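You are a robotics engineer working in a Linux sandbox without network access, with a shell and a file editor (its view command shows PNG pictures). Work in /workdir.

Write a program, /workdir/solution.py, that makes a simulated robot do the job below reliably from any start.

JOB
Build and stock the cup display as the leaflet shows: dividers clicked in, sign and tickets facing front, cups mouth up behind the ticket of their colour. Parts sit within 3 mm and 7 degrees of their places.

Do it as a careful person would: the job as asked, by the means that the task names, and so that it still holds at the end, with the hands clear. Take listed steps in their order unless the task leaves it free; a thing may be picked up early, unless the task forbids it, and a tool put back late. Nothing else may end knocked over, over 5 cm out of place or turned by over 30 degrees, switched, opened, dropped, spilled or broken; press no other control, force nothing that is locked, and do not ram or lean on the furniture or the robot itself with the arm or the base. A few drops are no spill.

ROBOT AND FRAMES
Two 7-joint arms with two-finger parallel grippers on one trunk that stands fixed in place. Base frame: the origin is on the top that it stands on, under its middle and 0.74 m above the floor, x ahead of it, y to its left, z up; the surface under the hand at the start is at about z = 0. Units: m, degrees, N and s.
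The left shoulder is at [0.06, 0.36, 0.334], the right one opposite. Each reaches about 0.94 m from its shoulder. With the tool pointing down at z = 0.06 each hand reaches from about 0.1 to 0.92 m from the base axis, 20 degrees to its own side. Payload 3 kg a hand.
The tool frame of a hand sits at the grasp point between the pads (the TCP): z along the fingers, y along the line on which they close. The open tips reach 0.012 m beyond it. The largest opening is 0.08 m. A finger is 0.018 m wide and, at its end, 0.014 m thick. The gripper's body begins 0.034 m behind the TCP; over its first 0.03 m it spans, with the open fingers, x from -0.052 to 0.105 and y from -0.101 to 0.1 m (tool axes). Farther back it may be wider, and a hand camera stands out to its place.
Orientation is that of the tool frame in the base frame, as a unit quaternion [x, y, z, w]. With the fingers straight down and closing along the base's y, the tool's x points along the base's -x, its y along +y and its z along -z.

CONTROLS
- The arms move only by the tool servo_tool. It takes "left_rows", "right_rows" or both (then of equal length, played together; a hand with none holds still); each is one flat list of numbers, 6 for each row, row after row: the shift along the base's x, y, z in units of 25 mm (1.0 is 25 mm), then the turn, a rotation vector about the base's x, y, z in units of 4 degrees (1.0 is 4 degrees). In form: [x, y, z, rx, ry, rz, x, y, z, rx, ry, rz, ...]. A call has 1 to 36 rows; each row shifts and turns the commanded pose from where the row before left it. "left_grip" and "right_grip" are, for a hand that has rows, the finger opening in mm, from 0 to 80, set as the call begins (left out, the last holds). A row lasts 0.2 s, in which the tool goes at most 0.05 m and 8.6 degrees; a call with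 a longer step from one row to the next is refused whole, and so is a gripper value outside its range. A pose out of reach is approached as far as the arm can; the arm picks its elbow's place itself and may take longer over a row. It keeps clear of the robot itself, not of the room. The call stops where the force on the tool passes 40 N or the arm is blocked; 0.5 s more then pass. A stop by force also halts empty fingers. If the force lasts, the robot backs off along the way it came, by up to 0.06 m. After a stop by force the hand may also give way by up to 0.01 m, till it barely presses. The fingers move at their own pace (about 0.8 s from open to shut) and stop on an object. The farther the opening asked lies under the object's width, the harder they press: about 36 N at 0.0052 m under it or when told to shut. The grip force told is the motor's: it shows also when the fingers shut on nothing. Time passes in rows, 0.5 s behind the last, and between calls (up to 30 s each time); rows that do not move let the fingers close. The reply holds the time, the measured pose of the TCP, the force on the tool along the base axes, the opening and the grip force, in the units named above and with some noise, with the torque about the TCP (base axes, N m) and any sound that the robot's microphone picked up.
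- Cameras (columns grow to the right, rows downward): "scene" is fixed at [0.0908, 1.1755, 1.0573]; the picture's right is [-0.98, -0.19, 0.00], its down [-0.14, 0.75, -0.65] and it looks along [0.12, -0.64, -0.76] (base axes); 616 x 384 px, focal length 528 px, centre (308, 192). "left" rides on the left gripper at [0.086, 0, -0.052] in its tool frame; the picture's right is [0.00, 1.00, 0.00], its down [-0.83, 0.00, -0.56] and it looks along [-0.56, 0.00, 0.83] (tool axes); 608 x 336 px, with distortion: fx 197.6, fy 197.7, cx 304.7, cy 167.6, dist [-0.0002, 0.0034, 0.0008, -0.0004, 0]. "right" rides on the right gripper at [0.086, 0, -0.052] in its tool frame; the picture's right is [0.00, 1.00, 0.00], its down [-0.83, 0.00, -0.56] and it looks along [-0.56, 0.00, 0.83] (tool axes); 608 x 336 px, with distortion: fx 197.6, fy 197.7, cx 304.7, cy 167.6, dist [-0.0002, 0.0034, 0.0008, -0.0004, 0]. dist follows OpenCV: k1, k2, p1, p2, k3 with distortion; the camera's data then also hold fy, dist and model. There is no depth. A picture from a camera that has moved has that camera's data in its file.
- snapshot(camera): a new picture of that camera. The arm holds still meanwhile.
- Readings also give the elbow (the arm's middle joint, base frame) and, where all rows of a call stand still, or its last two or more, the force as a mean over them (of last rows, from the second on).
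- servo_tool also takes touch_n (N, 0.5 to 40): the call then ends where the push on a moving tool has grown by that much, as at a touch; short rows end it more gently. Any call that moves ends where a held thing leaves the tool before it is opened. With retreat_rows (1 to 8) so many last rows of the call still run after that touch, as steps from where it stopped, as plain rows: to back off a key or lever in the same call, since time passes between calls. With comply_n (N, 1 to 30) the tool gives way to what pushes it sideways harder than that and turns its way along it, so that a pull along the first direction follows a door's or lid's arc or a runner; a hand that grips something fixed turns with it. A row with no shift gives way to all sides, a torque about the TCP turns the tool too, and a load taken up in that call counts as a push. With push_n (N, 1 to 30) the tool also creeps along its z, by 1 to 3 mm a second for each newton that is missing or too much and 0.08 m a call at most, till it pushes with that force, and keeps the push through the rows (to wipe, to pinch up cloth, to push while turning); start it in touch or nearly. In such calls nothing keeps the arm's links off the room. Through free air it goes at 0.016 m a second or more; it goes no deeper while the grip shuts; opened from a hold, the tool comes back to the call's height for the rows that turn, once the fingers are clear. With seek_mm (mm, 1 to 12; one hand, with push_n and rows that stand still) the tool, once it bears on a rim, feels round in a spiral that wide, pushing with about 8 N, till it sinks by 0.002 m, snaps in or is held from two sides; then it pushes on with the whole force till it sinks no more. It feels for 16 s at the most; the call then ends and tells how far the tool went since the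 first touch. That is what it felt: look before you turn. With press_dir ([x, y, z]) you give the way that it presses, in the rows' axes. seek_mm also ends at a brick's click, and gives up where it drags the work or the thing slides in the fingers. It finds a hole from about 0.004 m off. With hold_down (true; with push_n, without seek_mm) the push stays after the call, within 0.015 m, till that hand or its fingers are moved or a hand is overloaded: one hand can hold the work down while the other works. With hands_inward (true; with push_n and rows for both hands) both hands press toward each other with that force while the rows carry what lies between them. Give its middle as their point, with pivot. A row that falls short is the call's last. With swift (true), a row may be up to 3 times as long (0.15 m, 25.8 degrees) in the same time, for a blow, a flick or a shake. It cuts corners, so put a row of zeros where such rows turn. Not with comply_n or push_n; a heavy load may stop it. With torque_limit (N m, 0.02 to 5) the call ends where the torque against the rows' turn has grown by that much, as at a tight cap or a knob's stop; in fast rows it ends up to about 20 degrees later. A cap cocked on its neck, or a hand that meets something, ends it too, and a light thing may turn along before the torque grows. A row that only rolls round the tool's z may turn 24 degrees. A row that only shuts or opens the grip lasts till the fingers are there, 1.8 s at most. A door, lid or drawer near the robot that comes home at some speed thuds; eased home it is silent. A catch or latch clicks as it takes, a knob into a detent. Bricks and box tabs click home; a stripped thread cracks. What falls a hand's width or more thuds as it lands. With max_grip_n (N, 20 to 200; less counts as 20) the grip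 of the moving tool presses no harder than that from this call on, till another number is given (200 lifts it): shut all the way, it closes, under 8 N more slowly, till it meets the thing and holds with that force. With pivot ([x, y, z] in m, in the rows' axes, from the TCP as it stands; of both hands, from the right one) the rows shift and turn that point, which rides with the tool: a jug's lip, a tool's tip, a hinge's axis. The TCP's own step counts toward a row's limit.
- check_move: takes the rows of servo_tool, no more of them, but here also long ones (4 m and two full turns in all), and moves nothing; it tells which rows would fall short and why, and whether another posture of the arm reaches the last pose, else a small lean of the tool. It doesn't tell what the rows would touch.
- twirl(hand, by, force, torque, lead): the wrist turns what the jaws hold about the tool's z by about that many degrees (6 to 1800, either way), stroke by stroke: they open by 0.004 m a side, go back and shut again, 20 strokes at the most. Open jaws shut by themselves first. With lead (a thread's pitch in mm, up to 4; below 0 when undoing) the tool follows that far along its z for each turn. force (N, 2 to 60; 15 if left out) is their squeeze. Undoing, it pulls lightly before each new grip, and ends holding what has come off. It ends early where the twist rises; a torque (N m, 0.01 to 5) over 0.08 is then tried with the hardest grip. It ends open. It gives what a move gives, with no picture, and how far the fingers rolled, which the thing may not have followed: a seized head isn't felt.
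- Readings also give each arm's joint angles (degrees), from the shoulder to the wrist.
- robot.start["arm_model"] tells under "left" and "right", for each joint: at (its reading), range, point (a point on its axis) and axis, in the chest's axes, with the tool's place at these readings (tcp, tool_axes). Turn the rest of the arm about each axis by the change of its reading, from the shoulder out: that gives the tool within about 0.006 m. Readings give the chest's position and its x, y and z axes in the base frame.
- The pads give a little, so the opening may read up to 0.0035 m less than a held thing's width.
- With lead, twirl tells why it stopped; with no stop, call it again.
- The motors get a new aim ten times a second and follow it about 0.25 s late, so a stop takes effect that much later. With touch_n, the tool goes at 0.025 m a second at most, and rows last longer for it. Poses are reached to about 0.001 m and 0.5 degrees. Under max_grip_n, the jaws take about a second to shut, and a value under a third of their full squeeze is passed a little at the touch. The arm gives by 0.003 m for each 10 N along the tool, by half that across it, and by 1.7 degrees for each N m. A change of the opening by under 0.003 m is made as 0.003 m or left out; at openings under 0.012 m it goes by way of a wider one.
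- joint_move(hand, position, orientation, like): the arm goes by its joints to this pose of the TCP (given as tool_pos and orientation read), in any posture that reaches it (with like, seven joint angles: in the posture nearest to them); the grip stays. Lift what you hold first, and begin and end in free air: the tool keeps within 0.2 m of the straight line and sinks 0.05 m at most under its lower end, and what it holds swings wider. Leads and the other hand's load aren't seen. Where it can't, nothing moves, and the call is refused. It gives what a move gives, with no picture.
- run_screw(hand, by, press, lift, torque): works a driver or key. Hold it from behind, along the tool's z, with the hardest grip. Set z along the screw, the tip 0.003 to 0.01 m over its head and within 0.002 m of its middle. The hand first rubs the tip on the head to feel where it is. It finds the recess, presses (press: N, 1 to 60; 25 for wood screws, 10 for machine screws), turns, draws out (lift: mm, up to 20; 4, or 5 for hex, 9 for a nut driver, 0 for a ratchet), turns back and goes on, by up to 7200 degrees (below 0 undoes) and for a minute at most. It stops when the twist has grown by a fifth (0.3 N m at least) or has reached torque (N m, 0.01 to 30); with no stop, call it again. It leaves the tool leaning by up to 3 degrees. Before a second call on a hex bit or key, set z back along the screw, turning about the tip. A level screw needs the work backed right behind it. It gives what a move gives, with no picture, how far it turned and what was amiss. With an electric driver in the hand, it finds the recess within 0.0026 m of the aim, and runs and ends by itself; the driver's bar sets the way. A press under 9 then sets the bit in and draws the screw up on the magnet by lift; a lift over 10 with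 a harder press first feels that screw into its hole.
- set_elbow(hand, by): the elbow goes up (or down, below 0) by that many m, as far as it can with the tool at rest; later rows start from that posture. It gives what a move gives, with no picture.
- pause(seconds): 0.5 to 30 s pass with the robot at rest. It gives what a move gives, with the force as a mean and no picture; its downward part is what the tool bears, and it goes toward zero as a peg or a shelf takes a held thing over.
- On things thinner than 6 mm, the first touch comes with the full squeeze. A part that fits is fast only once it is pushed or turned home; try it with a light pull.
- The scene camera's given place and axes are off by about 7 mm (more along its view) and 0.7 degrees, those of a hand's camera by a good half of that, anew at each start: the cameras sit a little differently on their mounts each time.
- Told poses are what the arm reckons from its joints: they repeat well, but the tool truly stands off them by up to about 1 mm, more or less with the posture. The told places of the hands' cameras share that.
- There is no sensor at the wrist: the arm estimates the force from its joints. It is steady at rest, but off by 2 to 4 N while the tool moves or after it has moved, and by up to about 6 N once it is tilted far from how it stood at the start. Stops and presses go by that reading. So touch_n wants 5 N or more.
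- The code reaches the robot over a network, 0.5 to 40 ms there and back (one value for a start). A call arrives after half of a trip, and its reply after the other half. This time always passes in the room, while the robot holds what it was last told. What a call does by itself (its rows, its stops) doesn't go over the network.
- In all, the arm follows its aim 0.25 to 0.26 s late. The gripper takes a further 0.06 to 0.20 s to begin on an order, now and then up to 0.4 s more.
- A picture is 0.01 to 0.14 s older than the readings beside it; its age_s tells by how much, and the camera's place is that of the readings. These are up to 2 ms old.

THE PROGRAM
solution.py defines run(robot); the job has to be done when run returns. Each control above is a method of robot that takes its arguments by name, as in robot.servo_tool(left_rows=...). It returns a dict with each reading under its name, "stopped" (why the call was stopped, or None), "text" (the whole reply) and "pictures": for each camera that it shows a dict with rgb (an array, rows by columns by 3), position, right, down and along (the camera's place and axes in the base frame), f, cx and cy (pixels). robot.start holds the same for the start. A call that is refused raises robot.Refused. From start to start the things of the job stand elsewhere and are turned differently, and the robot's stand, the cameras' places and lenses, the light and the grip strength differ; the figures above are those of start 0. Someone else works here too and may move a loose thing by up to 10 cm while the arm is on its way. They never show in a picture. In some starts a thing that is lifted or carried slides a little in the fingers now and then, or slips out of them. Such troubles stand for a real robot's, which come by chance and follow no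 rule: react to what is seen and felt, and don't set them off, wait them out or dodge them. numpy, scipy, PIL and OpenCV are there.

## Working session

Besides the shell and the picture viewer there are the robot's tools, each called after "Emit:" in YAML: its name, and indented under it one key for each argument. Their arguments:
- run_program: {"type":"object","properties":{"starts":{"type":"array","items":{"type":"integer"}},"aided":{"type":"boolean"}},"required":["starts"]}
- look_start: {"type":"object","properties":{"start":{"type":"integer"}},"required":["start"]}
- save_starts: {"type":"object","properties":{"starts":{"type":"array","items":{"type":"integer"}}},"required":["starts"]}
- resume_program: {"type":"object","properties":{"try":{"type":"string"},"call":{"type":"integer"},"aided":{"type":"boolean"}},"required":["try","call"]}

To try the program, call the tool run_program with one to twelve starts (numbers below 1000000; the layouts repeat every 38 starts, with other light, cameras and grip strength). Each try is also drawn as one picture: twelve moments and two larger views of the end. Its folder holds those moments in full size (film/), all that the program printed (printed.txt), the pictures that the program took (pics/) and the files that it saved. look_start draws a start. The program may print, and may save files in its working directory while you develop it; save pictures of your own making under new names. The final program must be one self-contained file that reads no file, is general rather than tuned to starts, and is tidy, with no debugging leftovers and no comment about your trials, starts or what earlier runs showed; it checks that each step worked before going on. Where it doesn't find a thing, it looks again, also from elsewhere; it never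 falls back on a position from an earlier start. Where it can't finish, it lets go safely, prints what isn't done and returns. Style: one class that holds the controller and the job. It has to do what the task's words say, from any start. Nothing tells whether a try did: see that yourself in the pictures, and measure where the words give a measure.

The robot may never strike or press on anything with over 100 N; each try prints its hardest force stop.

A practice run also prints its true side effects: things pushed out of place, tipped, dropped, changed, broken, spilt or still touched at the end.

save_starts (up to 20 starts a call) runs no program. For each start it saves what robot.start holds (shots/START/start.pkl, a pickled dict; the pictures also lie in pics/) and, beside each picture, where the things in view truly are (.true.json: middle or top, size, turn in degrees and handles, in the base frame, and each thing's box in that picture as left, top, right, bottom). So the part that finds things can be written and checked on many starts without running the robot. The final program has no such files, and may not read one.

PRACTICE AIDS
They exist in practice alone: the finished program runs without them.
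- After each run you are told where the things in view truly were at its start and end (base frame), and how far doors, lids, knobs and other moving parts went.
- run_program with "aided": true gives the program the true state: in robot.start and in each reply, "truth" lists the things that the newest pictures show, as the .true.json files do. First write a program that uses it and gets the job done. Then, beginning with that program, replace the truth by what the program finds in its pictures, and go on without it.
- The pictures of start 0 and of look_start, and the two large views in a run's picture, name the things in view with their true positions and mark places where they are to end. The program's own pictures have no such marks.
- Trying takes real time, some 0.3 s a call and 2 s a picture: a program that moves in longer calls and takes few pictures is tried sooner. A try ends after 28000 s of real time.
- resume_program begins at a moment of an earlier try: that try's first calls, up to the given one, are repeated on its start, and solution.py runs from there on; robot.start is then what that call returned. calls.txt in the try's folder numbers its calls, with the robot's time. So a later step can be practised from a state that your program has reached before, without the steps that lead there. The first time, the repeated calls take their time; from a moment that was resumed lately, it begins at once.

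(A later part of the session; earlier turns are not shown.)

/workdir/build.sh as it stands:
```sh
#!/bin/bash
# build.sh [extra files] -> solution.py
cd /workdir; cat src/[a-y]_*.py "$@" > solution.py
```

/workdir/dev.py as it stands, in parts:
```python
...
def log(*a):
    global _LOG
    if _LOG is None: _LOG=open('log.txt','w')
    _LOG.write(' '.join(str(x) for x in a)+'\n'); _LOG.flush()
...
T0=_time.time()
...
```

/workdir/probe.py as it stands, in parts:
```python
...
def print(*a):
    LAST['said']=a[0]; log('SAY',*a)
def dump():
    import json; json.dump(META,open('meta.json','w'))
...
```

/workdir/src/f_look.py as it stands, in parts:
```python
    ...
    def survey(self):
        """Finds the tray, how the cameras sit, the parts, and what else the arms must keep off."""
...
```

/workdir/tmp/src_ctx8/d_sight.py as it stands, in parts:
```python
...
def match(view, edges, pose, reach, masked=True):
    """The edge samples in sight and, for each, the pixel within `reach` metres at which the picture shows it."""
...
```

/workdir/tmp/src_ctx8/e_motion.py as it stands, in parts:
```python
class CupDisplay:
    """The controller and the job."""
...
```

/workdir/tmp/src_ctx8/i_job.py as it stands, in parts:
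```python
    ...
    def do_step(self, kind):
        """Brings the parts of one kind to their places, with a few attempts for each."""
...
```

Emit:
run_program:
  starts: [39,41,44,50,95,65]

```text
start 39: the program ran to its end; ended at 1098 s after 712 calls; force stops 0; side effects: none; picture: runs/041_start39/film.png
truly, at the start (base frame, m): front stop middle [0.159, 0.107, 0.03], turned -58.0 degrees; red price ticket middle [0.155, 0.024, 0.023], turned -58.0 degrees; small red cup middle [0.35, 0.06, 0.03], turned -90.0 degrees; small red cup middle [0.554, 0.011, 0.03], turned -121.0 degrees; front stop middle [0.196, 0.049, 0.03], turned -58.0 degrees; yellow price ticket middle [0.191, -0.034, 0.023], turned -58.0 degrees; small yellow cup middle [0.317, -0.059, 0.03], turned -81.0 degrees; small yellow cup middle [0.448, 0.215, 0.03], turned -93.0 degrees; front stop middle [0.232, -0.008, 0.03], turned -58.0 degrees; green price ticket middle [0.119, 0.081, 0.023], turned -58.0 degrees; small green cup middle [0.35, 0.148, 0.03], turned -40.0 degrees; small green cup middle [0.512, 0.116, 0.03], turned -55.0 degrees; header sign middle [0.429, 0.627, 0.08], turned -78.0 degrees; lane divider middle [0.222, 0.487, 0.023], turned -90.0 degrees; lane divider middle [0.288, 0.541, 0.023], turned -89.0 degrees; lane divider middle [0.266, 0.6, 0.004], turned 86.0 degrees
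truly, at the end (base frame, m): front stop middle [0.227, 0.329, 0.031], turned -90.0 degrees; red price ticket middle [0.204, 0.4, 0.024], turned -90.0 degrees; small red cup middle [0.267, 0.4, 0.036], turned 150.0 degrees; small red cup middle [0.338, 0.4, 0.036], turned 179.0 degrees; front stop middle [0.226, 0.259, 0.031], turned -90.0 degrees; yellow price ticket middle [0.204, 0.329, 0.024], turned -90.0 degrees; small yellow cup middle [0.337, 0.329, 0.036], turned -111.0 degrees; small yellow cup middle [0.268, 0.33, 0.036], turned 148.0 degrees; front stop middle [0.226, 0.4, 0.031], turned -90.0 degrees; green price ticket middle [0.204, 0.259, 0.024], turned -90.0 degrees; small green cup middle [0.267, 0.26, 0.036], turned -160.0 degrees; small green cup middle [0.337, 0.259, 0.036], turned -173.0 degrees; header sign middle [0.382, 0.33, 0.081], turned -90.0 degrees; lane divider middle [0.302, 0.365, 0.029], turned -90.0 degrees; lane divider middle [0.302, 0.295, 0.029], turned -90.0 degrees; lane divider middle [0.302, 0.435, 0.029], turned -90.0 degrees
Setback: a cup does not show where it was.
The display is built and stocked.

start 41: the program ran to its end; ended at 994 s after 631 calls; force stops 1, the hardest at 40 N; side effects: none; picture: runs/041_start41/film.png
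truly, at the start (base frame, m): front stop middle [0.215, -0.101, 0.03], turned -127.0 degrees; red price ticket middle [0.136, -0.127, 0.023], turned -127.0 degrees; small red cup middle [0.35, -0.14, 0.03], turned -90.0 degrees; small red cup middle [0.521, -0.243, 0.03], turned -93.0 degrees; front stop middle [0.174, -0.156, 0.03], turned -127.0 degrees; yellow price ticket middle [0.095, -0.182, 0.023], turned -127.0 degrees; small yellow cup middle [0.302, -0.263, 0.03], turned -83.0 degrees; small yellow cup middle [0.452, -0.024, 0.03], turned -112.0 degrees; front stop middle [0.134, -0.211, 0.03], turned -127.0 degrees; green price ticket middle [0.176, -0.073, 0.023], turned -127.0 degrees; small green cup middle [0.348, -0.052, 0.03], turned -43.0 degrees; small green cup middle [0.446, -0.13, 0.03], turned -92.0 degrees; header sign middle [0.454, 0.43, 0.08], turned -74.0 degrees; lane divider middle [0.262, 0.294, 0.004], turned -88.0 degrees; lane divider middle [0.275, 0.359, 0.023], turned -90.0 degrees; lane divider middle [0.298, 0.389, 0.023], turned -92.0 degrees
truly, at the end (base frame, m): front stop middle [0.226, 0.13, 0.031], turned -90.0 degrees; red price ticket middle [0.204, 0.2, 0.024], turned -90.0 degrees; small red cup middle [0.268, 0.2, 0.036], turned 150.0 degrees; small red cup middle [0.338, 0.2, 0.036], turned 149.0 degrees; front stop middle [0.226, 0.2, 0.031], turned -90.0 degrees; yellow price ticket middle [0.204, 0.13, 0.024], turned -90.0 degrees; small yellow cup middle [0.268, 0.13, 0.036], turned -140.0 degrees; small yellow cup middle [0.337, 0.129, 0.036], turned 131.0 degrees; front stop middle [0.226, 0.061, 0.031], turned -90.0 degrees; green price ticket middle [0.204, 0.06, 0.024], turned -90.0 degrees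; small green cup middle [0.268, 0.061, 0.036], turned -163.0 degrees; small green cup middle [0.338, 0.06, 0.036], turned 149.0 degrees; header sign middle [0.381, 0.129, 0.081], turned -90.0 degrees; lane divider middle [0.302, 0.235, 0.029], turned -90.0 degrees; lane divider middle [0.302, 0.095, 0.029], turned -90.0 degrees; lane divider middle [0.301, 0.025, 0.029], turned -90.0 degrees
The display is built and stocked.

start 44: the program ran to its end; ended at 937 s after 623 calls; force stops 0; side effects: none; picture: runs/041_start44/film.png
truly, at the start (base frame, m): front stop middle [0.232, -0.264, 0.03], turned -92.0 degrees; red price ticket middle [0.181, -0.331, 0.023], turned -92.0 degrees; small red cup middle [0.35, -0.34, 0.03], turned -90.0 degrees; small red cup middle [0.445, -0.442, 0.03], turned -120.0 degrees; front stop middle [0.229, -0.332, 0.03], turned -92.0 degrees; yellow price ticket middle [0.179, -0.399, 0.023], turned -92.0 degrees; small yellow cup middle [0.334, -0.477, 0.03], turned -81.0 degrees; small yellow cup middle [0.462, -0.24, 0.03], turned -69.0 degrees; front stop middle [0.227, -0.4, 0.03], turned -92.0 degrees; green price ticket middle [0.184, -0.263, 0.023], turned -92.0 degrees; small green cup middle [0.326, -0.25, 0.03], turned -41.0 degrees; small green cup middle [0.445, -0.332, 0.03], turned -64.0 degrees; header sign middle [0.462, 0.217, 0.08], turned -101.0 degrees; lane divider middle [0.284, 0.085, 0.023], turned -92.0 degrees; lane divider middle [0.307, 0.152, 0.004], turned 97.0 degrees; lane divider middle [0.301, 0.214, 0.023], turned -96.0 degrees
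truly, at the end (base frame, m): front stop middle [0.226, 0.001, 0.031], turned -90.0 degrees; red price ticket middle [0.204, 0.001, 0.024], turned -90.0 degrees; small red cup middle [0.268, -0.001, 0.036], turned 150.0 degrees; small red cup middle [0.337, 0.0, 0.036], turned -120.0 degrees; front stop middle [0.226, -0.069, 0.031], turned -90.0 degrees; yellow price ticket middle [0.204, -0.07, 0.024], turned -90.0 degrees; small yellow cup middle [0.338, -0.07, 0.036], turned -109.0 degrees; small yellow cup middle [0.267, -0.069, 0.036], turned 171.0 degrees; front stop middle [0.226, -0.14, 0.031], turned -90.0 degrees; green price ticket middle [0.204, -0.14, 0.024], turned -90.0 degrees; small green cup middle [0.267, -0.14, 0.036], turned -162.0 degrees; small green cup middle [0.337, -0.139, 0.036], turned -154.0 degrees; header sign middle [0.382, -0.069, 0.081], turned -90.0 degrees; lane divider middle [0.302, -0.105, 0.029], turned -90.0 degrees; lane divider middle [0.302, 0.035, 0.029], turned -90.0 degrees; lane divider middle [0.302, -0.175, 0.029], turned -90.0 degrees
The display is built and stocked.

start 50: the program ran to its end; ended at 1346 s after 912 calls; force stops 0; side effects: none; picture: runs/041_start50/film.png
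truly, at the start (base frame, m): front stop middle [0.246, -0.172, 0.03], turned -95.0 degrees; red price ticket middle [0.192, -0.235, 0.023], turned -95.0 degrees; small red cup middle [0.314, -0.24, 0.03], turned -93.0 degrees; small red cup middle [0.458, -0.336, 0.03], turned -138.0 degrees; front stop middle [0.239, -0.24, 0.03], turned -95.0 degrees; yellow price ticket middle [0.185, -0.303, 0.023], turned -95.0 degrees; small yellow cup middle [0.36, -0.331, 0.03], turned -72.0 degrees; small yellow cup middle [0.45, -0.099, 0.03], turned -88.0 degrees; front stop middle [0.233, -0.307, 0.03], turned -95.0 degrees; green price ticket middle [0.198, -0.167, 0.023], turned -95.0 degrees; small green cup middle [0.337, -0.15, 0.03], turned -38.0 degrees; small green cup middle [0.436, -0.225, 0.03], turned -86.0 degrees; header sign middle [0.426, 0.32, 0.08], turned -101.0 degrees; lane divider middle [0.258, 0.202, 0.023], turned -65.0 degrees; lane divider middle [0.275, 0.258, 0.023], turned -90.0 degrees; lane divider middle [0.292, 0.297, 0.004], turned -85.0 degrees
truly, at the end (base frame, m): front stop middle [0.226, 0.1, 0.031], turned -90.0 degrees; red price ticket middle [0.204, 0.1, 0.024], turned -90.0 degrees; small red cup middle [0.338, 0.1, 0.036], turned 147.0 degrees; small red cup middle [0.267, 0.101, 0.036], turned 103.0 degrees; front stop middle [0.226, 0.03, 0.031], turned -90.0 degrees; yellow price ticket middle [0.204, 0.029, 0.024], turned -90.0 degrees; small yellow cup middle [0.267, 0.03, 0.036], turned 168.0 degrees; small yellow cup middle [0.337, 0.031, 0.036], turned 154.0 degrees; front stop middle [0.226, -0.04, 0.031], turned -90.0 degrees; green price ticket middle [0.204, -0.041, 0.024], turned -90.0 degrees; small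 green cup middle [0.267, -0.039, 0.036], turned -159.0 degrees; small green cup middle [0.337, -0.04, 0.036], turned 155.0 degrees; header sign middle [0.381, 0.03, 0.081], turned -90.0 degrees; lane divider middle [0.302, -0.075, 0.029], turned -90.0 degrees; lane divider middle [0.302, -0.005, 0.029], turned -90.0 degrees; lane divider middle [0.302, 0.065, 0.029], turned -90.0 degrees
Setback: the left hand missed the divider in the other hand.
Setback: the left hand missed the divider in the other hand.
Setback: the left hand missed the divider in the other hand.
Setback: the left hand missed the divider in the other hand.
Setback: the left hand missed the divider in the other hand.
Setback: the right hand missed a divider.
The display is built and stocked.

start 95: the program ran to its end; ended at 1050 s after 686 calls; force stops 0; side effects: none; picture: runs/041_start95/film.png
truly, at the start (base frame, m): front stop middle [0.248, -0.078, 0.03], turned -118.0 degrees; red price ticket middle [0.174, -0.116, 0.023], turned -118.0 degrees; small red cup middle [0.356, -0.142, 0.03], turned -94.0 degrees; small red cup middle [0.451, -0.233, 0.03], turned -133.0 degrees; front stop middle [0.216, -0.138, 0.03], turned -118.0 degrees; yellow price ticket middle [0.142, -0.176, 0.023], turned -118.0 degrees; small yellow cup middle [0.354, -0.232, 0.03], turned -74.0 degrees; small yellow cup middle [0.448, 0.009, 0.03], turned -95.0 degrees; front stop middle [0.185, -0.198, 0.03], turned -118.0 degrees; green price ticket middle [0.206, -0.056, 0.023], turned -118.0 degrees; small green cup middle [0.35, -0.052, 0.03], turned -40.0 degrees; small green cup middle [0.448, -0.112, 0.03], turned -84.0 degrees; header sign middle [0.442, 0.426,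 0.08], turned -81.0 degrees; lane divider middle [0.221, 0.325, 0.004], turned 87.0 degrees; lane divider middle [0.268, 0.372, 0.023], turned -91.0 degrees; lane divider middle [0.256, 0.416, 0.023], turned -95.0 degrees
truly, at the end (base frame, m): front stop middle [0.226, 0.13, 0.031], turned -90.0 degrees; red price ticket middle [0.204, 0.2, 0.024], turned -90.0 degrees; small red cup middle [0.267, 0.202, 0.036], turned 142.0 degrees; small red cup middle [0.337, 0.2, 0.036], turned 106.0 degrees; front stop middle [0.226, 0.06, 0.031], turned -90.0 degrees; yellow price ticket middle [0.204, 0.129, 0.024], turned -90.0 degrees; small yellow cup middle [0.266, 0.131, 0.036], turned -106.0 degrees; small yellow cup middle [0.337, 0.131, 0.036], turned 143.0 degrees; front stop middle [0.226, 0.2, 0.031], turned -90.0 degrees; green price ticket middle [0.204, 0.06, 0.024], turned -90.0 degrees; small green cup middle [0.267, 0.061, 0.036], turned -161.0 degrees; small green cup middle [0.337, 0.06, 0.036], turned 157.0 degrees; header sign middle [0.381, 0.13, 0.081], turned -90.0 degrees; lane divider middle [0.302, 0.235, 0.029], turned -90.0 degrees; lane divider middle [0.303, 0.025, 0.029], turned -90.0 degrees; lane divider middle [0.302, 0.095, 0.029], turned -90.0 degrees
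Setback: the right hand missed a divider.
The display is built and stocked.

start 65: the program ran to its end; ended at 1354 s after 1043 calls; force stops 1, the hardest at 41 N; side effects: none; picture: runs/041_start65/film.png
truly, at the start (base frame, m): front stop middle [0.265, -0.287, 0.03], turned -102.0 degrees; red price ticket middle [0.203, -0.344, 0.023], turned -102.0 degrees; small red cup middle [0.35, -0.34, 0.03], turned -90.0 degrees; small red cup middle [0.514, -0.437, 0.03], turned -99.0 degrees; front stop middle [0.25, -0.354, 0.03], turned -102.0 degrees; yellow price ticket middle [0.189, -0.41, 0.023], turned -102.0 degrees; small yellow cup middle [0.353, -0.475, 0.03], turned -51.0 degrees; small yellow cup middle [0.442, -0.252, 0.03], turned -90.0 degrees; front stop middle [0.236, -0.42, 0.03], turned -102.0 degrees; green price ticket middle [0.218, -0.277, 0.023], turned -102.0 degrees; small green cup middle [0.35, -0.252, 0.03], turned -40.0 degrees; small green cup middle [0.442, -0.34, 0.03], turned -65.0 degrees; header sign middle [0.396, 0.222, 0.08], turned -90.0 degrees; lane divider middle [0.286, 0.121, 0.023], turned -94.0 degrees; lane divider middle [0.184, 0.174, 0.023], turned -88.0 degrees; lane divider middle [0.286, 0.204, 0.023], turned -90.0 degrees
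truly, at the end (base frame, m): front stop middle [0.226, -0.139, 0.031], turned -90.0 degrees; red price ticket middle [0.205, 0.0, 0.024], turned -90.0 degrees; small red cup middle [0.266, 0.0, 0.036], turned 120.0 degrees; small red cup middle [0.337, -0.001, 0.036], turned -100.0 degrees; front stop middle [0.226, 0.001, 0.031], turned -90.0 degrees; yellow price ticket middle [0.204, -0.07, 0.024], turned -90.0 degrees; small yellow cup middle [0.268, -0.071, 0.036], turned -20.0 degrees; small yellow cup middle [0.337, -0.07, 0.036], turned 150.0 degrees; front stop middle [0.226, -0.069, 0.031], turned -90.0 degrees; green price ticket middle [0.204, -0.14, 0.024], turned -90.0 degrees; small green cup middle [0.337, -0.14, 0.036], turned -133.0 degrees; small green cup middle [0.267, -0.14, 0.036], turned 173.0 degrees; header sign middle [0.381, -0.07, 0.081], turned -90.0 degrees; lane divider middle [0.286, 0.121, 0.023], turned -94.0 degrees; lane divider middle [0.184, 0.175, 0.023], turned -88.0 degrees; lane divider middle [0.305, -0.178, 0.035], turned -90.0 degrees
Setback: a divider did not click in.
Setback: the divider met something above its slot.
Setback: the divider met something above its slot.
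Setback: the divider met something above its slot.
Setback: the divider met something above its slot.
Setback: the divider met something above its slot.
Not done: divider, divider, divider, divider.
```

View /workdir/runs/041_start65/film.png

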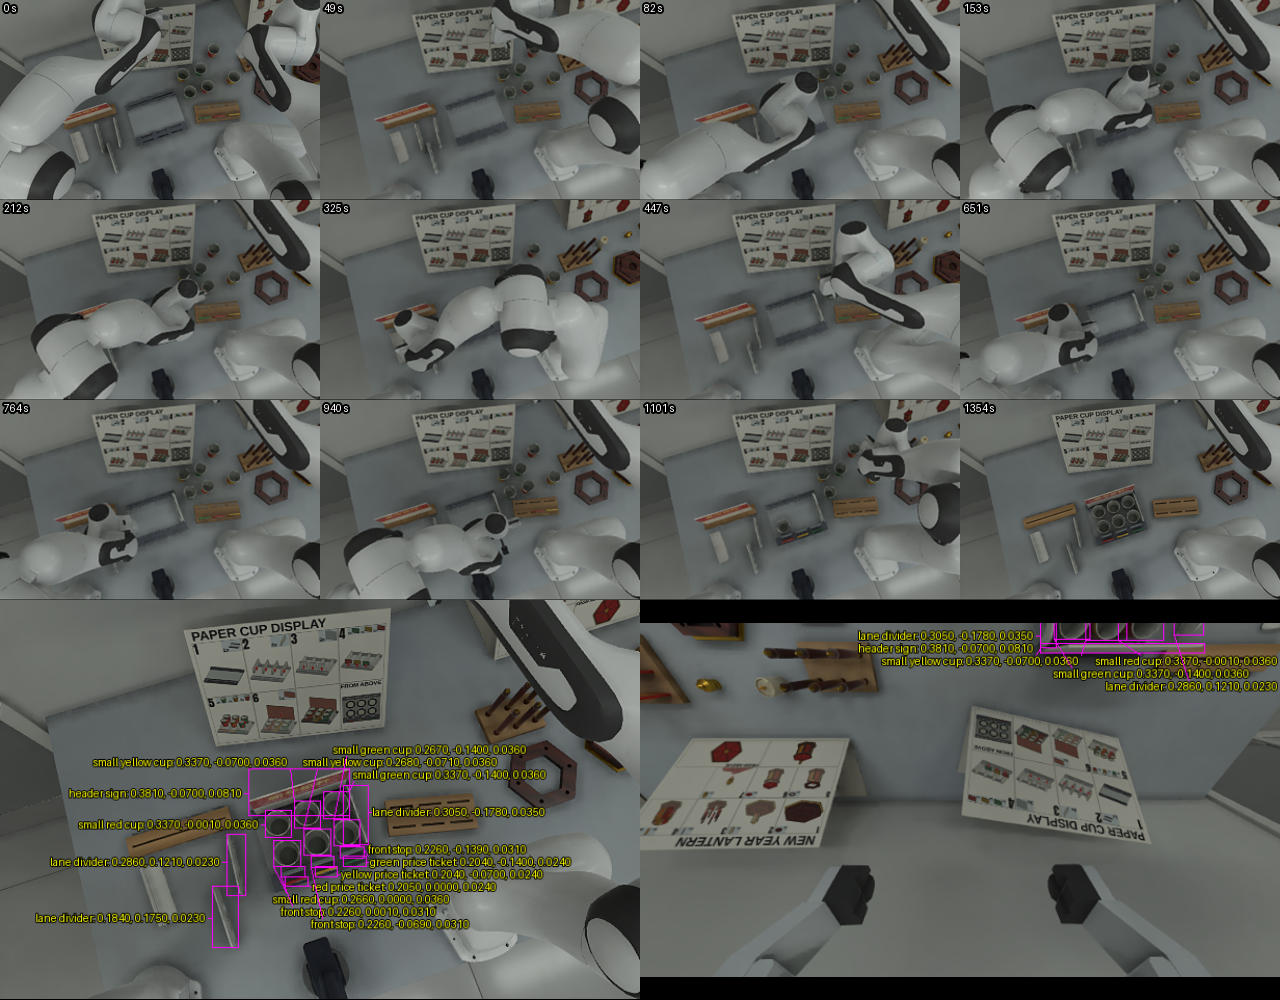

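```bash
cd /workdir && cp solution.py tmp/fallback_041.py && ls runs/041_start65 && sed -n 1,5p runs/041_start65/calls.txt | cut -c1-250 && grep -n "snap\|heard\|stopped" runs/041_start65/calls.txt | head -20 | cut -c1-200; awk 'NR>=62 && NR<=125' runs/041_start65/calls.txt | cut -c1-140
```

```text
calls.txt
film
film.png
pics
printed.txt
solution.py
1 2.0 s joint_move
2 3.5 s joint_move
3 4.2 s servo_tool
4 4.9 s servo_tool
5 4.9 s snapshot
5:5 4.9 s snapshot
9:9 9.1 s snapshot
13:13 11.8 s snapshot
17:17 16.0 s snapshot
21:21 20.5 s snapshot
25:25 23.2 s snapshot
29:29 26.3 s snapshot
33:33 29.2 s snapshot
38:38 34.8 s snapshot
42:42 38.3 s snapshot
46:46 41.3 s snapshot
50:50 45.1 s snapshot
54:54 49.2 s snapshot
58:58 52.0 s snapshot
62:62 56.9 s snapshot
66:66 62.3 s snapshot
70:70 66.0 s snapshot
77:77 76.8 s snapshot
82:82 83.5 s snapshot
86:86 87.3 s snapshot
62 56.9 s snapshot
63 60.9 s joint_move
64 61.6 s servo_tool
65 62.3 s servo_tool
66 62.3 s snapshot
67 64.6 s joint_move
68 65.3 s servo_tool
69 66.0 s servo_tool
70 66.0 s snapshot
71 68.0 s joint_move
72 71.1 s joint_move
73 73.8 s joint_move
74 75.4 s joint_move
75 76.1 s servo_tool
76 76.8 s servo_tool
77 76.8 s snapshot
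78 80.5 s joint_move
79 82.0 s joint_move
80 82.8 s servo_tool
81 83.5 s servo_tool
82 83.5 s snapshot
83 85.9 s joint_move
84 86.6 s servo_tool
85 87.3 s servo_tool
86 87.3 s snapshot
87 107.3 s servo_tool
88 110.3 s joint_move
89 112.9 s joint_move
90 114.8 s joint_move
91 115.5 s servo_tool
92 115.5 s snapshot
93 117.4 s servo_tool
94 120.3 s servo_tool
95 121.2 s servo_tool
96 121.9 s servo_tool
97 123.4 s servo_tool
98 124.3 s servo_tool
99 126.0 s joint_move
100 127.7 s joint_move
101 129.0 s joint_move
102 130.3 s joint_move
103 132.7 s joint_move
104 135.1 s joint_move
105 136.9 s joint_move
106 138.5 s joint_move
107 140.9 s servo_tool
108 144.7 s servo_tool
109 145.6 s servo_tool
110 146.3 s servo_tool
111 147.6 s servo_tool
112 148.9 s servo_tool
113 149.8 s servo_tool
114 150.5 s servo_tool
115 151.6 s servo_tool
116 153.3 s servo_tool
117 154.2 s servo_tool
118 154.9 s servo_tool
119 156.0 s servo_tool
120 157.7 s servo_tool
121 158.6 s servo_tool
122 159.3 s servo_tool
123 160.4 s servo_tool
124 162.0 s servo_tool
125 162.9 s servo_tool
```

```bash
cd /workdir && cat > x3.py <<'E'
def run(robot):
    s=CupDisplay(robot)
    try:
        s.survey(); s.do_step('divider')
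    except BaseException: log('CRASH',_tb.format_exc()[-700:])
    dump(); log('end',s.now['time_s'],round(_time.time()-T0),'placed',sum(bool(p.item) for p in s.places))
E
./build.sh dev.py probe.py x3.py
```

```text
(no output)
```

Emit:
run_program:
  starts: [65,50,41]
  aided: true

```text
start 65: the program ran to its end; ended at 744 s after 633 calls; force stops 1, the hardest at 41 N; side effects: none; picture: runs/042_start65/film.png
truly, at the start (base frame, m): front stop middle [0.265, -0.287, 0.03], turned -102.0 degrees; red price ticket middle [0.203, -0.344, 0.023], turned -102.0 degrees; small red cup middle [0.35, -0.34, 0.03], turned -90.0 degrees; small red cup middle [0.514, -0.437, 0.03], turned -99.0 degrees; front stop middle [0.25, -0.354, 0.03], turned -102.0 degrees; yellow price ticket middle [0.189, -0.41, 0.023], turned -102.0 degrees; small yellow cup middle [0.353, -0.475, 0.03], turned -51.0 degrees; small yellow cup middle [0.442, -0.252, 0.03], turned -90.0 degrees; front stop middle [0.236, -0.42, 0.03], turned -102.0 degrees; green price ticket middle [0.218, -0.277, 0.023], turned -102.0 degrees; small green cup middle [0.35, -0.252, 0.03], turned -40.0 degrees; small green cup middle [0.442, -0.34, 0.03], turned -65.0 degrees; header sign middle [0.396, 0.222, 0.08], turned -90.0 degrees; lane divider middle [0.286, 0.121, 0.023], turned -94.0 degrees; lane divider middle [0.184, 0.174, 0.023], turned -88.0 degrees; lane divider middle [0.286, 0.204, 0.023], turned -90.0 degrees
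truly, at the end (base frame, m): front stop middle [0.265, -0.287, 0.03], turned -102.0 degrees; red price ticket middle [0.203, -0.344, 0.023], turned -102.0 degrees; small red cup middle [0.35, -0.34, 0.03], turned -90.0 degrees; small red cup middle [0.514, -0.437, 0.03], turned -99.0 degrees; front stop middle [0.25, -0.354, 0.03], turned -102.0 degrees; yellow price ticket middle [0.189, -0.41, 0.023], turned -102.0 degrees; small yellow cup middle [0.353, -0.475, 0.03], turned -51.0 degrees; small yellow cup middle [0.442, -0.252, 0.03], turned -90.0 degrees; front stop middle [0.236, -0.42, 0.03], turned -102.0 degrees; green price ticket middle [0.218, -0.277, 0.023], turned -102.0 degrees; small green cup middle [0.35, -0.252, 0.03], turned -40.0 degrees; small green cup middle [0.442, -0.34, 0.03], turned -65.0 degrees; header sign middle [0.396, 0.222, 0.08], turned -90.0 degrees; lane divider middle [0.287, 0.121, 0.023], turned -94.0 degrees; lane divider middle [0.184, 0.174, 0.023], turned -87.0 degrees; lane divider middle [0.305, -0.175, 0.035], turned -90.0 degrees

start 50: the program ran to its end; ended at 804 s after 561 calls; force stops 0; side effects: none; picture: runs/042_start50/film.png
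truly, at the start (base frame, m): front stop middle [0.246, -0.172, 0.03], turned -95.0 degrees; red price ticket middle [0.192, -0.235, 0.023], turned -95.0 degrees; small red cup middle [0.314, -0.24, 0.03], turned -93.0 degrees; small red cup middle [0.458, -0.336, 0.03], turned -138.0 degrees; front stop middle [0.239, -0.24, 0.03], turned -95.0 degrees; yellow price ticket middle [0.185, -0.303, 0.023], turned -95.0 degrees; small yellow cup middle [0.36, -0.331, 0.03], turned -72.0 degrees; small yellow cup middle [0.45, -0.099, 0.03], turned -88.0 degrees; front stop middle [0.233, -0.307, 0.03], turned -95.0 degrees; green price ticket middle [0.198, -0.167, 0.023], turned -95.0 degrees; small green cup middle [0.337, -0.15, 0.03], turned -38.0 degrees; small green cup middle [0.436, -0.225, 0.03], turned -86.0 degrees; header sign middle [0.426, 0.32, 0.08], turned -101.0 degrees; lane divider middle [0.258, 0.202, 0.023], turned -65.0 degrees; lane divider middle [0.275, 0.258, 0.023], turned -90.0 degrees; lane divider middle [0.292, 0.297, 0.004], turned -85.0 degrees
truly, at the end (base frame, m): small red cup middle [0.314, -0.24, 0.03], turned -93.0 degrees; small red cup middle [0.458, -0.336, 0.03], turned -138.0 degrees; front stop middle [0.239, -0.24, 0.03], turned -95.0 degrees; yellow price ticket middle [0.185, -0.303, 0.023], turned -95.0 degrees; small yellow cup middle [0.36, -0.331, 0.03], turned -72.0 degrees; small yellow cup middle [0.45, -0.099, 0.03], turned -88.0 degrees; front stop middle [0.233, -0.307, 0.03], turned -95.0 degrees; small green cup middle [0.337, -0.15, 0.03], turned -38.0 degrees; small green cup middle [0.436, -0.225, 0.03], turned -86.0 degrees; header sign middle [0.426, 0.32, 0.08], turned -101.0 degrees; lane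 divider middle [0.302, -0.075, 0.029], turned -90.0 degrees; lane divider middle [0.302, -0.005, 0.029], turned -90.0 degrees; lane divider middle [0.302, 0.065, 0.029], turned -90.0 degrees; lane divider middle [0.21, 0.375, 0.004], turned -104.0 degrees; header holder middle [0.428, 0.32, 0.009], turned -101.0 degrees; display shelf middle [0.295, 0.03, 0.009], turned -90.0 degrees

start 41: the program ran to its end; ended at 377 s after 253 calls; force stops 0; side effects: none; picture: runs/042_start41/film.png
truly, at the start (base frame, m): front stop middle [0.215, -0.101, 0.03], turned -127.0 degrees; red price ticket middle [0.136, -0.127, 0.023], turned -127.0 degrees; small red cup middle [0.35, -0.14, 0.03], turned -90.0 degrees; small red cup middle [0.521, -0.243, 0.03], turned -93.0 degrees; front stop middle [0.174, -0.156, 0.03], turned -127.0 degrees; yellow price ticket middle [0.095, -0.182, 0.023], turned -127.0 degrees; small yellow cup middle [0.302, -0.263, 0.03], turned -83.0 degrees; small yellow cup middle [0.452, -0.024, 0.03], turned -112.0 degrees; front stop middle [0.134, -0.211, 0.03], turned -127.0 degrees; green price ticket middle [0.176, -0.073, 0.023], turned -127.0 degrees; small green cup middle [0.348, -0.052, 0.03], turned -43.0 degrees; small green cup middle [0.446, -0.13, 0.03], turned -92.0 degrees; header sign middle [0.454, 0.43, 0.08], turned -74.0 degrees; lane divider middle [0.262, 0.294, 0.004], turned -88.0 degrees; lane divider middle [0.275, 0.359, 0.023], turned -90.0 degrees; lane divider middle [0.298, 0.389, 0.023], turned -92.0 degrees
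truly, at the end (base frame, m): front stop middle [0.215, -0.101, 0.03], turned -127.0 degrees; red price ticket middle [0.136, -0.127, 0.023], turned -127.0 degrees; small red cup middle [0.35, -0.14, 0.03], turned -90.0 degrees; small red cup middle [0.521, -0.243, 0.03], turned -93.0 degrees; front stop middle [0.174, -0.156, 0.03], turned -127.0 degrees; yellow price ticket middle [0.095, -0.182, 0.023], turned -127.0 degrees; small yellow cup middle [0.302, -0.263, 0.03], turned -83.0 degrees; small yellow cup middle [0.452, -0.024, 0.03], turned -112.0 degrees; front stop middle [0.134, -0.211, 0.03], turned -127.0 degrees; green price ticket middle [0.176, -0.073, 0.023], turned -127.0 degrees; small green cup middle [0.348, -0.052, 0.03], turned -43.0 degrees; small green cup middle [0.446, -0.13, 0.03], turned -92.0 degrees; header sign middle [0.454, 0.43, 0.08], turned -74.0 degrees; lane divider middle [0.302, 0.235, 0.029], turned -90.0 degrees; lane divider middle [0.302, 0.095, 0.029], turned -90.0 degrees; lane divider middle [0.301, 0.025, 0.029], turned -90.0 degrees
```

```bash
cd /workdir && for s in 65 50 41; do echo "== $s"; cut -c1-210 runs/042_start$s/log.txt | head -75; done
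```

```text
== 65
SURVEY tray [301.8 -70.2] 0.02 missing [] maxerr 1.2 unmatched 1 fixtures 38 lying 1 84s 116r
[84s 117r] divider  [287.2 203.7] l w4 lean0 at[25,0,14] op20 to [ 301.8 -175.2] side1 c1.9
  seen divider [0.3,0.2,0.0] y-0 t0 share 0.56
    feel False [ 4.9 -0.1  2.5] []
    feel True [-2.4  0.2  3.1] [(0.5, 2)]
    along True [5.  0.1 2.2]
    feel True [4.4 0.2 1.4] [(0.3, 3)]
    feel True [ 4.4 -0.1  3.6] [(0.1, 3)]
    feel True left 10.8 [(0.1, 4)]
    press 70.8 [-5  2 27] 
    press 70.8 [-4  2 31] 
    press 70.6 [-5  2 34] 
    press 70.6 [-6  0 38] 
    press 70.8 [-1  0  3] 
SAY Setback: a divider did not click in.
  RECOVER 186s Setback: a divider did not click in.  [('l', array([ 302. , -181.9,  113.3]), np.float64(0.0))]
    truth divider None [ 305. -175.   35.] (-90.0, 5) off 6.8 now 296.2
    missing ['divider']
[252s 317r] divider  [184.8 173.4] r w4 lean24 at[25,0,14] op20 to [ 301.8 -175.2] side1 c1.5
  seen divider [0.4,0.0,0.0] y-0 t0 share 0.72
  ! r [ 336.4 -174.9  103. ] e [0. 0. 0.] [0. 0. 0.] F [-1 -1  1] w 3.4 stopped in row 2 (right hand): the force on the tool changed by as much as was asked; the commanded pose now l 
SAY Setback: the divider met something above its slot.
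  RECOVER 277s Setback: the divider met something above its slot. stopped in row 2 (right hand): the force on the tool changed by as much as was asked; the  [('r', array([ 336.4, -174.9,  103. ]), np.float64(3.
    feel True left 3.3 [(0.0, 6)]
    truth divider None [ 305. -175.   35.] (-90.0, 5) off 296.4 now 296.4
    missing ['divider']
[357s 447r] divider  [184.5 173.6] r w4 lean24 at[25,0,14] op20 to [ 301.8 -175.2] side1 c1.6
  seen divider [1.8,-0.1,0.0] y-0 t0 share 0.64
  ! r [ 337.1 -175.   102.7] e [0. 0. 0.] [0. 0. 0.] F [-1  0  1] w 3.4 stopped in row 2 (right hand): the force on the tool changed by as much as was asked; the commanded pose now l 
SAY Setback: the divider met something above its slot.
  RECOVER 389s Setback: the divider met something above its slot. stopped in row 2 (right hand): the force on the tool changed by as much as was asked; the  [('r', array([ 337.1, -175. ,  102.7]), np.float64(3.
    feel True left 3.1 [(0.1, 5)]
    truth divider None [ 305. -175.   35.] (-90.0, 5) off 296.8 now 296.8
    missing ['divider']
[473s 603r] divider  [184.8 173.6] r w4 lean24 at[-25,0,14] op20 to [ 301.8 -175.2] side-1 c1.6
  seen divider [0.4,0.3,0.0] y0 t0 share 0.68
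  ! r [ 266.5 -174.8   92.6] e [0. 0. 0.] [0. 0. 0.] F [-1  0  1] w 3.4 stopped in row 2 (right hand): the force on the tool changed by as much as was asked; the commanded pose now l 
SAY Setback: the divider met something above its slot.
  RECOVER 500s Setback: the divider met something above its slot. stopped in row 2 (right hand): the force on the tool changed by as much as was asked; the  [('r', array([ 266.5, -174.8,   92.6]), np.float64(3.
    feel True left 3.8 [(0.0, 3)]
    truth divider None [ 305. -175.   35.] (-90.0, 5) off 296.6 now 296.6
    missing ['divider']
[579s 764r] divider  [286.8 120.7] l w4 lean12 at[-25,0,14] op20 to [ 301.8 -175.2] side-1 c1.7
  seen divider [-0.7,-0.2,0.0] y0 t0 share 0.55
  ! l [ 267.1 -175.3   92.5] e [0. 0. 0.] [0. 0. 0.] F [0 2 2] w 3.4 stopped in row 2 (left hand): the force on the tool changed by as much as was asked; the commanded pose now li 
SAY Setback: the divider met something above its slot.
  RECOVER 608s Setback: the divider met something above its slot. stopped in row 2 (left hand): the force on the tool changed by as much as was asked; the c [('l', array([ 267.1, -175.3,   92.5]), np.float64(3.
    feel True left 3.1 [(0.1, 8)]
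    truth divider None [ 305. -175.   35.] (-90.0, 5) off 297.4 now 297.4
    missing ['divider']
[692s 922r] divider  [287.  121.6] l w4 lean12 at[-25,0,14] op20 to [ 301.8 -175.2] side-1 c1.8
  seen divider [0.2,-0.1,0.0] y-0 t0 share 0.63
  ! l [ 266.8 -175.2   93.1] e [0. 0. 0.] [0. 0. 0.] F [1 1 1] w 3.4 stopped in row 2 (left hand): the force on the tool changed by as much as was asked; the commanded pose now li 
SAY Setback: the divider met something above its slot.
    feel True left 3.5 [(0.2, 7)]
end 744.1 1009 placed 0
== 50
SURVEY tray [302.2  30.1] 0.01 missing [] maxerr 1.1 unmatched 1 fixtures 82 lying 2 84s 118r
[84s 118r] divider  [258.9 202.7] r w4 lean0 at[25,0,14] op20 to [302.3 -74.9] side1 c1.2
  seen divider [-0.3,-0.5,-0.0] y1 t0 share 0.76
    feel True [5.3 0.3 1.1] [(0.3, 5)]
    feel False [-3.   0.2  4.1] []
    along False [ 0.7 -0.3  4.7]
    feel True [ 0.9  0.5 10.5] [(0.2, 6)]
    feel True left 5.7 [(0.1, 7)]
    press 64.4 [ -6 -11  26] ['heard: snap']
  placed divider [-0.3,-0.1,0.0] y-0 t0 fit [0. 0. 0.] share 0.76 True 
[158s 195r] divider  [275.8 258.3] r w4 lean0 at[25,0,14] op20 to [302.2  -4.9] side1 c0.8
  seen divider [-0.1,-0.1,0.0] y0 t0 share 0.73
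    feel True [4.6 0.  1.7] [(0.2, 3)]
    feel False [-2.7  0.3  3.9] []
    along False [0.8 0.  4.3]
    feel True [0.9 0.4 9.9] [(2.2, -2), (0.1, 5)]
    feel True left 5.8 [(0.1, 6)]
    press 64.4 [-4 -4 22] ['heard: snap']
  placed divider [-0.2,-0.1,0.0] y-0 t0 fit [0. 0. 0.] share 0.73 True 
[214s 268r] divider  [212.2 376.4] r w46 lean96 at[0,-10,-1] op60 -> w4 lean24 at[25,0,21] op20 to [302.2  65.1] side1 c1.8
  seen divider ? share 0.76
    feel True left 4.0 [(-0.2, 5)]
  ! l [383.9  38.6 388.5] e [0. 0. 0.] [0. 0. 0.] F [0 2 0] w 34.3 stopped in row 13 (left hand): the force on the tool changed by as much as was asked; the commanded pose now l 
SAY Setback: the left hand missed the divider in the other hand.
  RECOVER 248s Setback: the left hand missed the divider in the other hand.  [('r', array([381.9,  -9.7, 366.1]), np.float64(45.1))]
    feel True left 4.6 [(0.1, 4)]
    missing []
[284s 354r] divider  [291.7 297.1] r w46 lean96 at[0,-8,0] op60 -> w4 lean24 at[40,0,14] op20 to [302.2  65.1] side1 c1.1
  seen divider [0.1,0.0,-0.2] y-0 t96 share 0.82
    feel True left 3.9 [(0.1, 4)]
    feel True [ 4.6 -0.3  1. ] [(-0.1, 7)]
    feel False [-3.8 -0.2  3.9] []
    along False [ 1.2 -0.3  3.9]
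    feel True [ 1.4 -0.4 10.1] [(1.2, 0), (0.5, 3)]
    feel True left 5.4 [(0.0, 6)]
    press 66.6 [-5  5 22] ['heard: snap']
  placed divider [-0.2,-0.1,0.0] y-0 t0 fit [0. 0. 0.] share 0.82 True 
[374s 463r] divider  [211.7 376.3] r w46 lean96 at[0,-10,-1] op60 -> w4 lean0 at[40,0,21] op20 to [302.2 135.1] side1 c2.1
  seen divider ? share 0.77
    feel True left 3.8 [(0.2, 4)]
  ! l [410.4  34.7 384.6] e [0. 0. 0.] [0. 0. 0.] F [-1  0  0] w 34.0 stopped in row 14 (left hand): the force on the tool changed by as much as was asked; the commanded pose now l 
SAY Setback: the left hand missed the divider in the other hand.
  RECOVER 409s Setback: the left hand missed the divider in the other hand.  [('r', array([382.2,  -9.6, 365.7]), np.float64(45.1))]
    feel True left 4.7 [(0.2, 3)]
    missing []
[444s 555r] divider  [210.9 376.3] r w46 lean96 at[0,-10,-1] op60 -> w4 lean0 at[40,0,21] op20 to [302.2 135.1] side1 c2.0
  seen divider ? share 0.78
    feel True left 3.7 [(0.1, 3)]
  ! l [410.4  34.5 384. ] e [0. 0. 0.] [0. 0. 0.] F [0 1 0] w 33.7 stopped in row 14 (left hand): the force on the tool changed by as much as was asked; the commanded pose now l 
SAY Setback: the left hand missed the divider in the other hand.
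  RECOVER 483s Setback: the left hand missed the divider in the other hand.  [('r', array([381.8, -10.2, 365.6]), np.float64(45.1))]
    feel True left 4.9 [(0.1, 4)]
    missing []
[519s 662r] divider  [210.1 376.2] r w46 lean96 at[0,-10,-1] op60 -> w4 lean0 at[40,0,21] op20 to [302.2 135.1] side1 c2.1
  seen divider ? share 0.77
    feel True left 3.9 [(0.0, 3)]
  ! l [411.4  35.1 384.9] e [0. 0. 0.] [0. 0. 0.] F [0 1 0] w 33.8 stopped in row 14 (left hand): the force on the tool changed by as much as was asked; the commanded pose now l 
SAY Setback: the left hand missed the divider in the other hand.
  RECOVER 560s Setback: the left hand missed the divider in the other hand.  [('r', array([382.1,  -9.8, 366.3]), np.float64(45.4))]
    feel False left 2.9 []
    missing []
[594s 771r] divider  [208.9 376.5] r w46 lean96 at[0,-10,-1] op60 -> w4 lean0 at[40,0,21] op20 to [302.2 135.1] side1 c2.2
  seen divider ? share 0.76
    feel True left 3.8 [(0.0, 3)]
  ! l [410.5  34.2 384.8] e [0. 0. 0.] [0. 0. 0.] F [0 1 0] w 34.3 stopped in row 15 (left hand): the force on the tool changed by as much as was asked; the commanded pose now l 
SAY Setback: the left hand missed the divider in the other hand.
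  RECOVER 635s Setback: the left hand missed the divider in the other hand.  [('r', array([381.4, -10. , 365.9]), np.float64(45.1))]
    feel True left 4.9 [(0.1, 5)]
    missing []
[671s 870r] divider  [209.2 376. ] r w46 lean96 at[0,-10,-1] op60 -> w4 lean0 at[40,0,21] op20 to [302.2 135.1] side1 c2.1
  seen divider ? share 0.78
    feel True left 3.9 [(0.1, 5)]
  ! l [410.2  34.3 384.1] e [0. 0. 0.] [0. 0. 0.] F [ 1  2 -1] w 34.3 stopped in row 14 (left hand): the force on the tool changed by as much as was asked; the commanded pose now l 
SAY Setback: the left hand missed the divider in the other hand.
  RECOVER 710s Setback: the left hand missed the divider in the other hand.  [('r', array([381.9,  -9.8, 365.2]), np.float64(45.2))]
== 41
SURVEY tray [302.  129.8] -0.01 missing [] maxerr 1.2 unmatched 1 fixtures 102 lying 1 84s 118r
[84s 119r] divider  [298.7 389.2] r w4 lean0 at[-25,0,14] op20 to [302.   24.8] side-1 c1.9
  seen divider [-0.3,-0.5,0.0] y0 t0 share 0.63
    feel True [4.5 0.7 1.4] [(0.2, 5)]
    feel False [-3.9 -0.3  3.9] []
    along False [ 0.9 -1.   3.3]
    feel True [ 1.1  0.8 10.6] [(0.1, 6)]
    feel True left 5.7 [(0.1, 7)]
    press 64.6 [-6 -9 21] ['heard: snap']
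  placed divider [-1.0,0.2,0.0] y0 t0 fit [0. 0. 0.] share 0.63 True 
[162s 198r] divider  [276.  358.7] r w4 lean0 at[25,0,14] op20 to [302.   94.8] side1 c0.7
  seen divider [-1.1,0.3,0.0] y-0 t0 share 0.80
    feel True [4.8 0.2 1.4] [(0.2, 6)]
    feel False [-2.8  0.2  4.5] []
    along False [ 0.4 -0.   4.9]
    feel True [ 0.2 -0.2 10.3] [(0.2, 5)]
    feel True left 5.8 [(0.1, 6)]
    press 64.5 [-4 -6 21] ['heard: snap']
  placed divider [-1.0,0.2,0.0] y0 t0 fit [0. 0. 0.] share 0.80 True 
[220s 270r] divider  [296.1 466.5] l w4 lean24 at[25,0,14] op20 to [302.  164.8] side1 c2.4
  seen divider ? share 0.62
    feel True [ 5.  -0.4  1.2] [(0.2, 7)]
    feel False [-3.3 -0.1  4.2] []
    along False [-1.1  0.3  4.4]
    feel True [-1.1  0.1 10.9] [(1.7, 0), (0.2, 7)]
    feel True left 5.6 [(0.2, 6)]
    press 66.8 [-6  1 28] ['heard: snap']
  placed divider ? fit [0. 0. 0.] share 0.62 True 
[285s 351r] divider  [262.4 293.8] r w46 lean96 at[0,-9,-1] op53 -> w4 lean24 at[25,0,21] op20 to [302.  234.8] side1 c2.4
  seen divider [0.2,-0.0,0.1] y0 t96 share 0.88
    feel True left 4.2 [(0.0, 7)]
    feel True [ 5.2  0.  -0. ] [(0.2, 6)]
    feel False [-4.  -0.6  4.7] []
    along False [ 0.8 -0.3  4.8]
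    feel True [ 1.   0.1 10.8] [(2.0, 2), (0.2, 8)]
    feel True left 5.7 [(0.2, 7)]
    press 66.9 [-5 -2 26] ['heard: snap']
  placed divider [-0.0,0.2,0.0] y0 t0 fit [0. 0. 0.] share 0.88 True 
end 376.7 460 placed 4
```

```bash
cd /workdir && awk '$2>385 && $2<410' runs/042_start50/calls.txt | tr '\n' ';'; echo; python3 - <<'E'
import glob,re,collections
D=collections.defaultdict(list);R=collections.defaultdict(list)
for f in sorted(glob.glob('runs/03[0-9]_*/log.txt')+glob.glob('runs/04*/log.txt')):
    k=None;first=False
    for l in open(f):
        m=re.match(r'\[\d+s \d+r\] (\w+)',l)
        if m:k=m.group(1);first=True
        m=re.match(r'\s+along (\w+) \[\s*(\S+)',l)
        if m: D[k].append((float(m.group(2)),m.group(1)[0],f[5:16]))
        m=re.match(r'\s+feel (\w+) \[\s*(\S+)\s+(\S+)\s+([-\d.]+)',l)
        if m and first: R[k].append((m.group(1)[0],float(m.group(4)))); first=False
for k,v in D.items():
    a=sorted(v); print(k,len(v),'lo',a[:4],'hi',a[-6:])
for k,v in R.items():
    t=sorted(x[1] for x in v if x[0]=='T'); print(k,'rim felt',len(t),t[:3],t[-3:],'not',sum(x[0]=='F' for x in v))
E
```

```text
274 387.0 s servo_tool;275 388.4 s servo_tool;276 389.3 s servo_tool;277 390.0 s servo_tool;278 390.7 s servo_tool;279 392.3 s servo_tool;280 393.0 s servo_tool;281 394.3 s servo_tool;282 395.2 s servo_tool;283 398.6 s joint_move;284 399.7 s servo_tool;285 401.9 s joint_move;286 405.1 s servo_tool;287 407.3 s servo_tool;288 409.4 s joint_move;
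divider 133 lo [(-3.1, 'F', '034_start11'), (-3.1, 'F', '034_start11'), (-3.1, 'F', '034_start11'), (-2.9, 'F', '034_start0/')] hi [(2.2, 'F', '035_start19'), (2.3, 'F', '036_start45'), (3.1, 'F', '035_start1/'), (3.7, 'F', '035_start32'), (5.0, 'T', '042_start65'), (5.3, 'F', '035_start32')]
stop 83 lo [(-1.5, 'F', '034_start4/'), (-1.4, 'F', '034_start4/'), (-0.8, 'F', '034_start14'), (-0.7, 'F', '040_start57')] hi [(1.4, 'F', '036_start57'), (1.4, 'F', '040_start47'), (1.4, 'F', '040_start57'), (1.6, 'F', '036_start45'), (1.7, 'F', '040_start40'), (2.2, 'F', '034_start14')]
ticket 89 lo [(-1.2, 'F', '036_start53'), (-0.7, 'F', '036_start53'), (-0.3, 'F', '040_start40'), (-0.2, 'F', '034_start8/')] hi [(1.8, 'F', '034_start12'), (2.0, 'F', '034_start0/'), (2.0, 'F', '034_start1/'), (2.1, 'F', '034_start11'), (2.9, 'F', '036_start43'), (5.6, 'T', '036_start48')]
sign 20 lo [(-0.2, 'F', '036_start58'), (0.1, 'F', '034_start3/'), (0.3, 'F', '034_start4/'), (0.6, 'F', '036_start55')] hi [(3.4, 'T', '034_start19'), (3.8, 'T', '036_start54'), (3.9, 'T', '036_start48'), (4.3, 'F', '034_start12'), (4.6, 'T', '036_start51'), (5.0, 'T', '036_start47')]
divider rim felt 106 [-0.0, 0.1, 0.1] [1.7, 1.7, 2.4] not 16
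stop rim felt 65 [-15.0, -12.4, -0.2] [1.4, 1.6, 1.8] not 17
ticket rim felt 68 [-4.6, -4.5, -4.0] [1.8, 2.0, 2.0] not 21
sign rim felt 15 [0.2, 0.5, 0.6] [1.0, 1.2, 1.4] not 5
```

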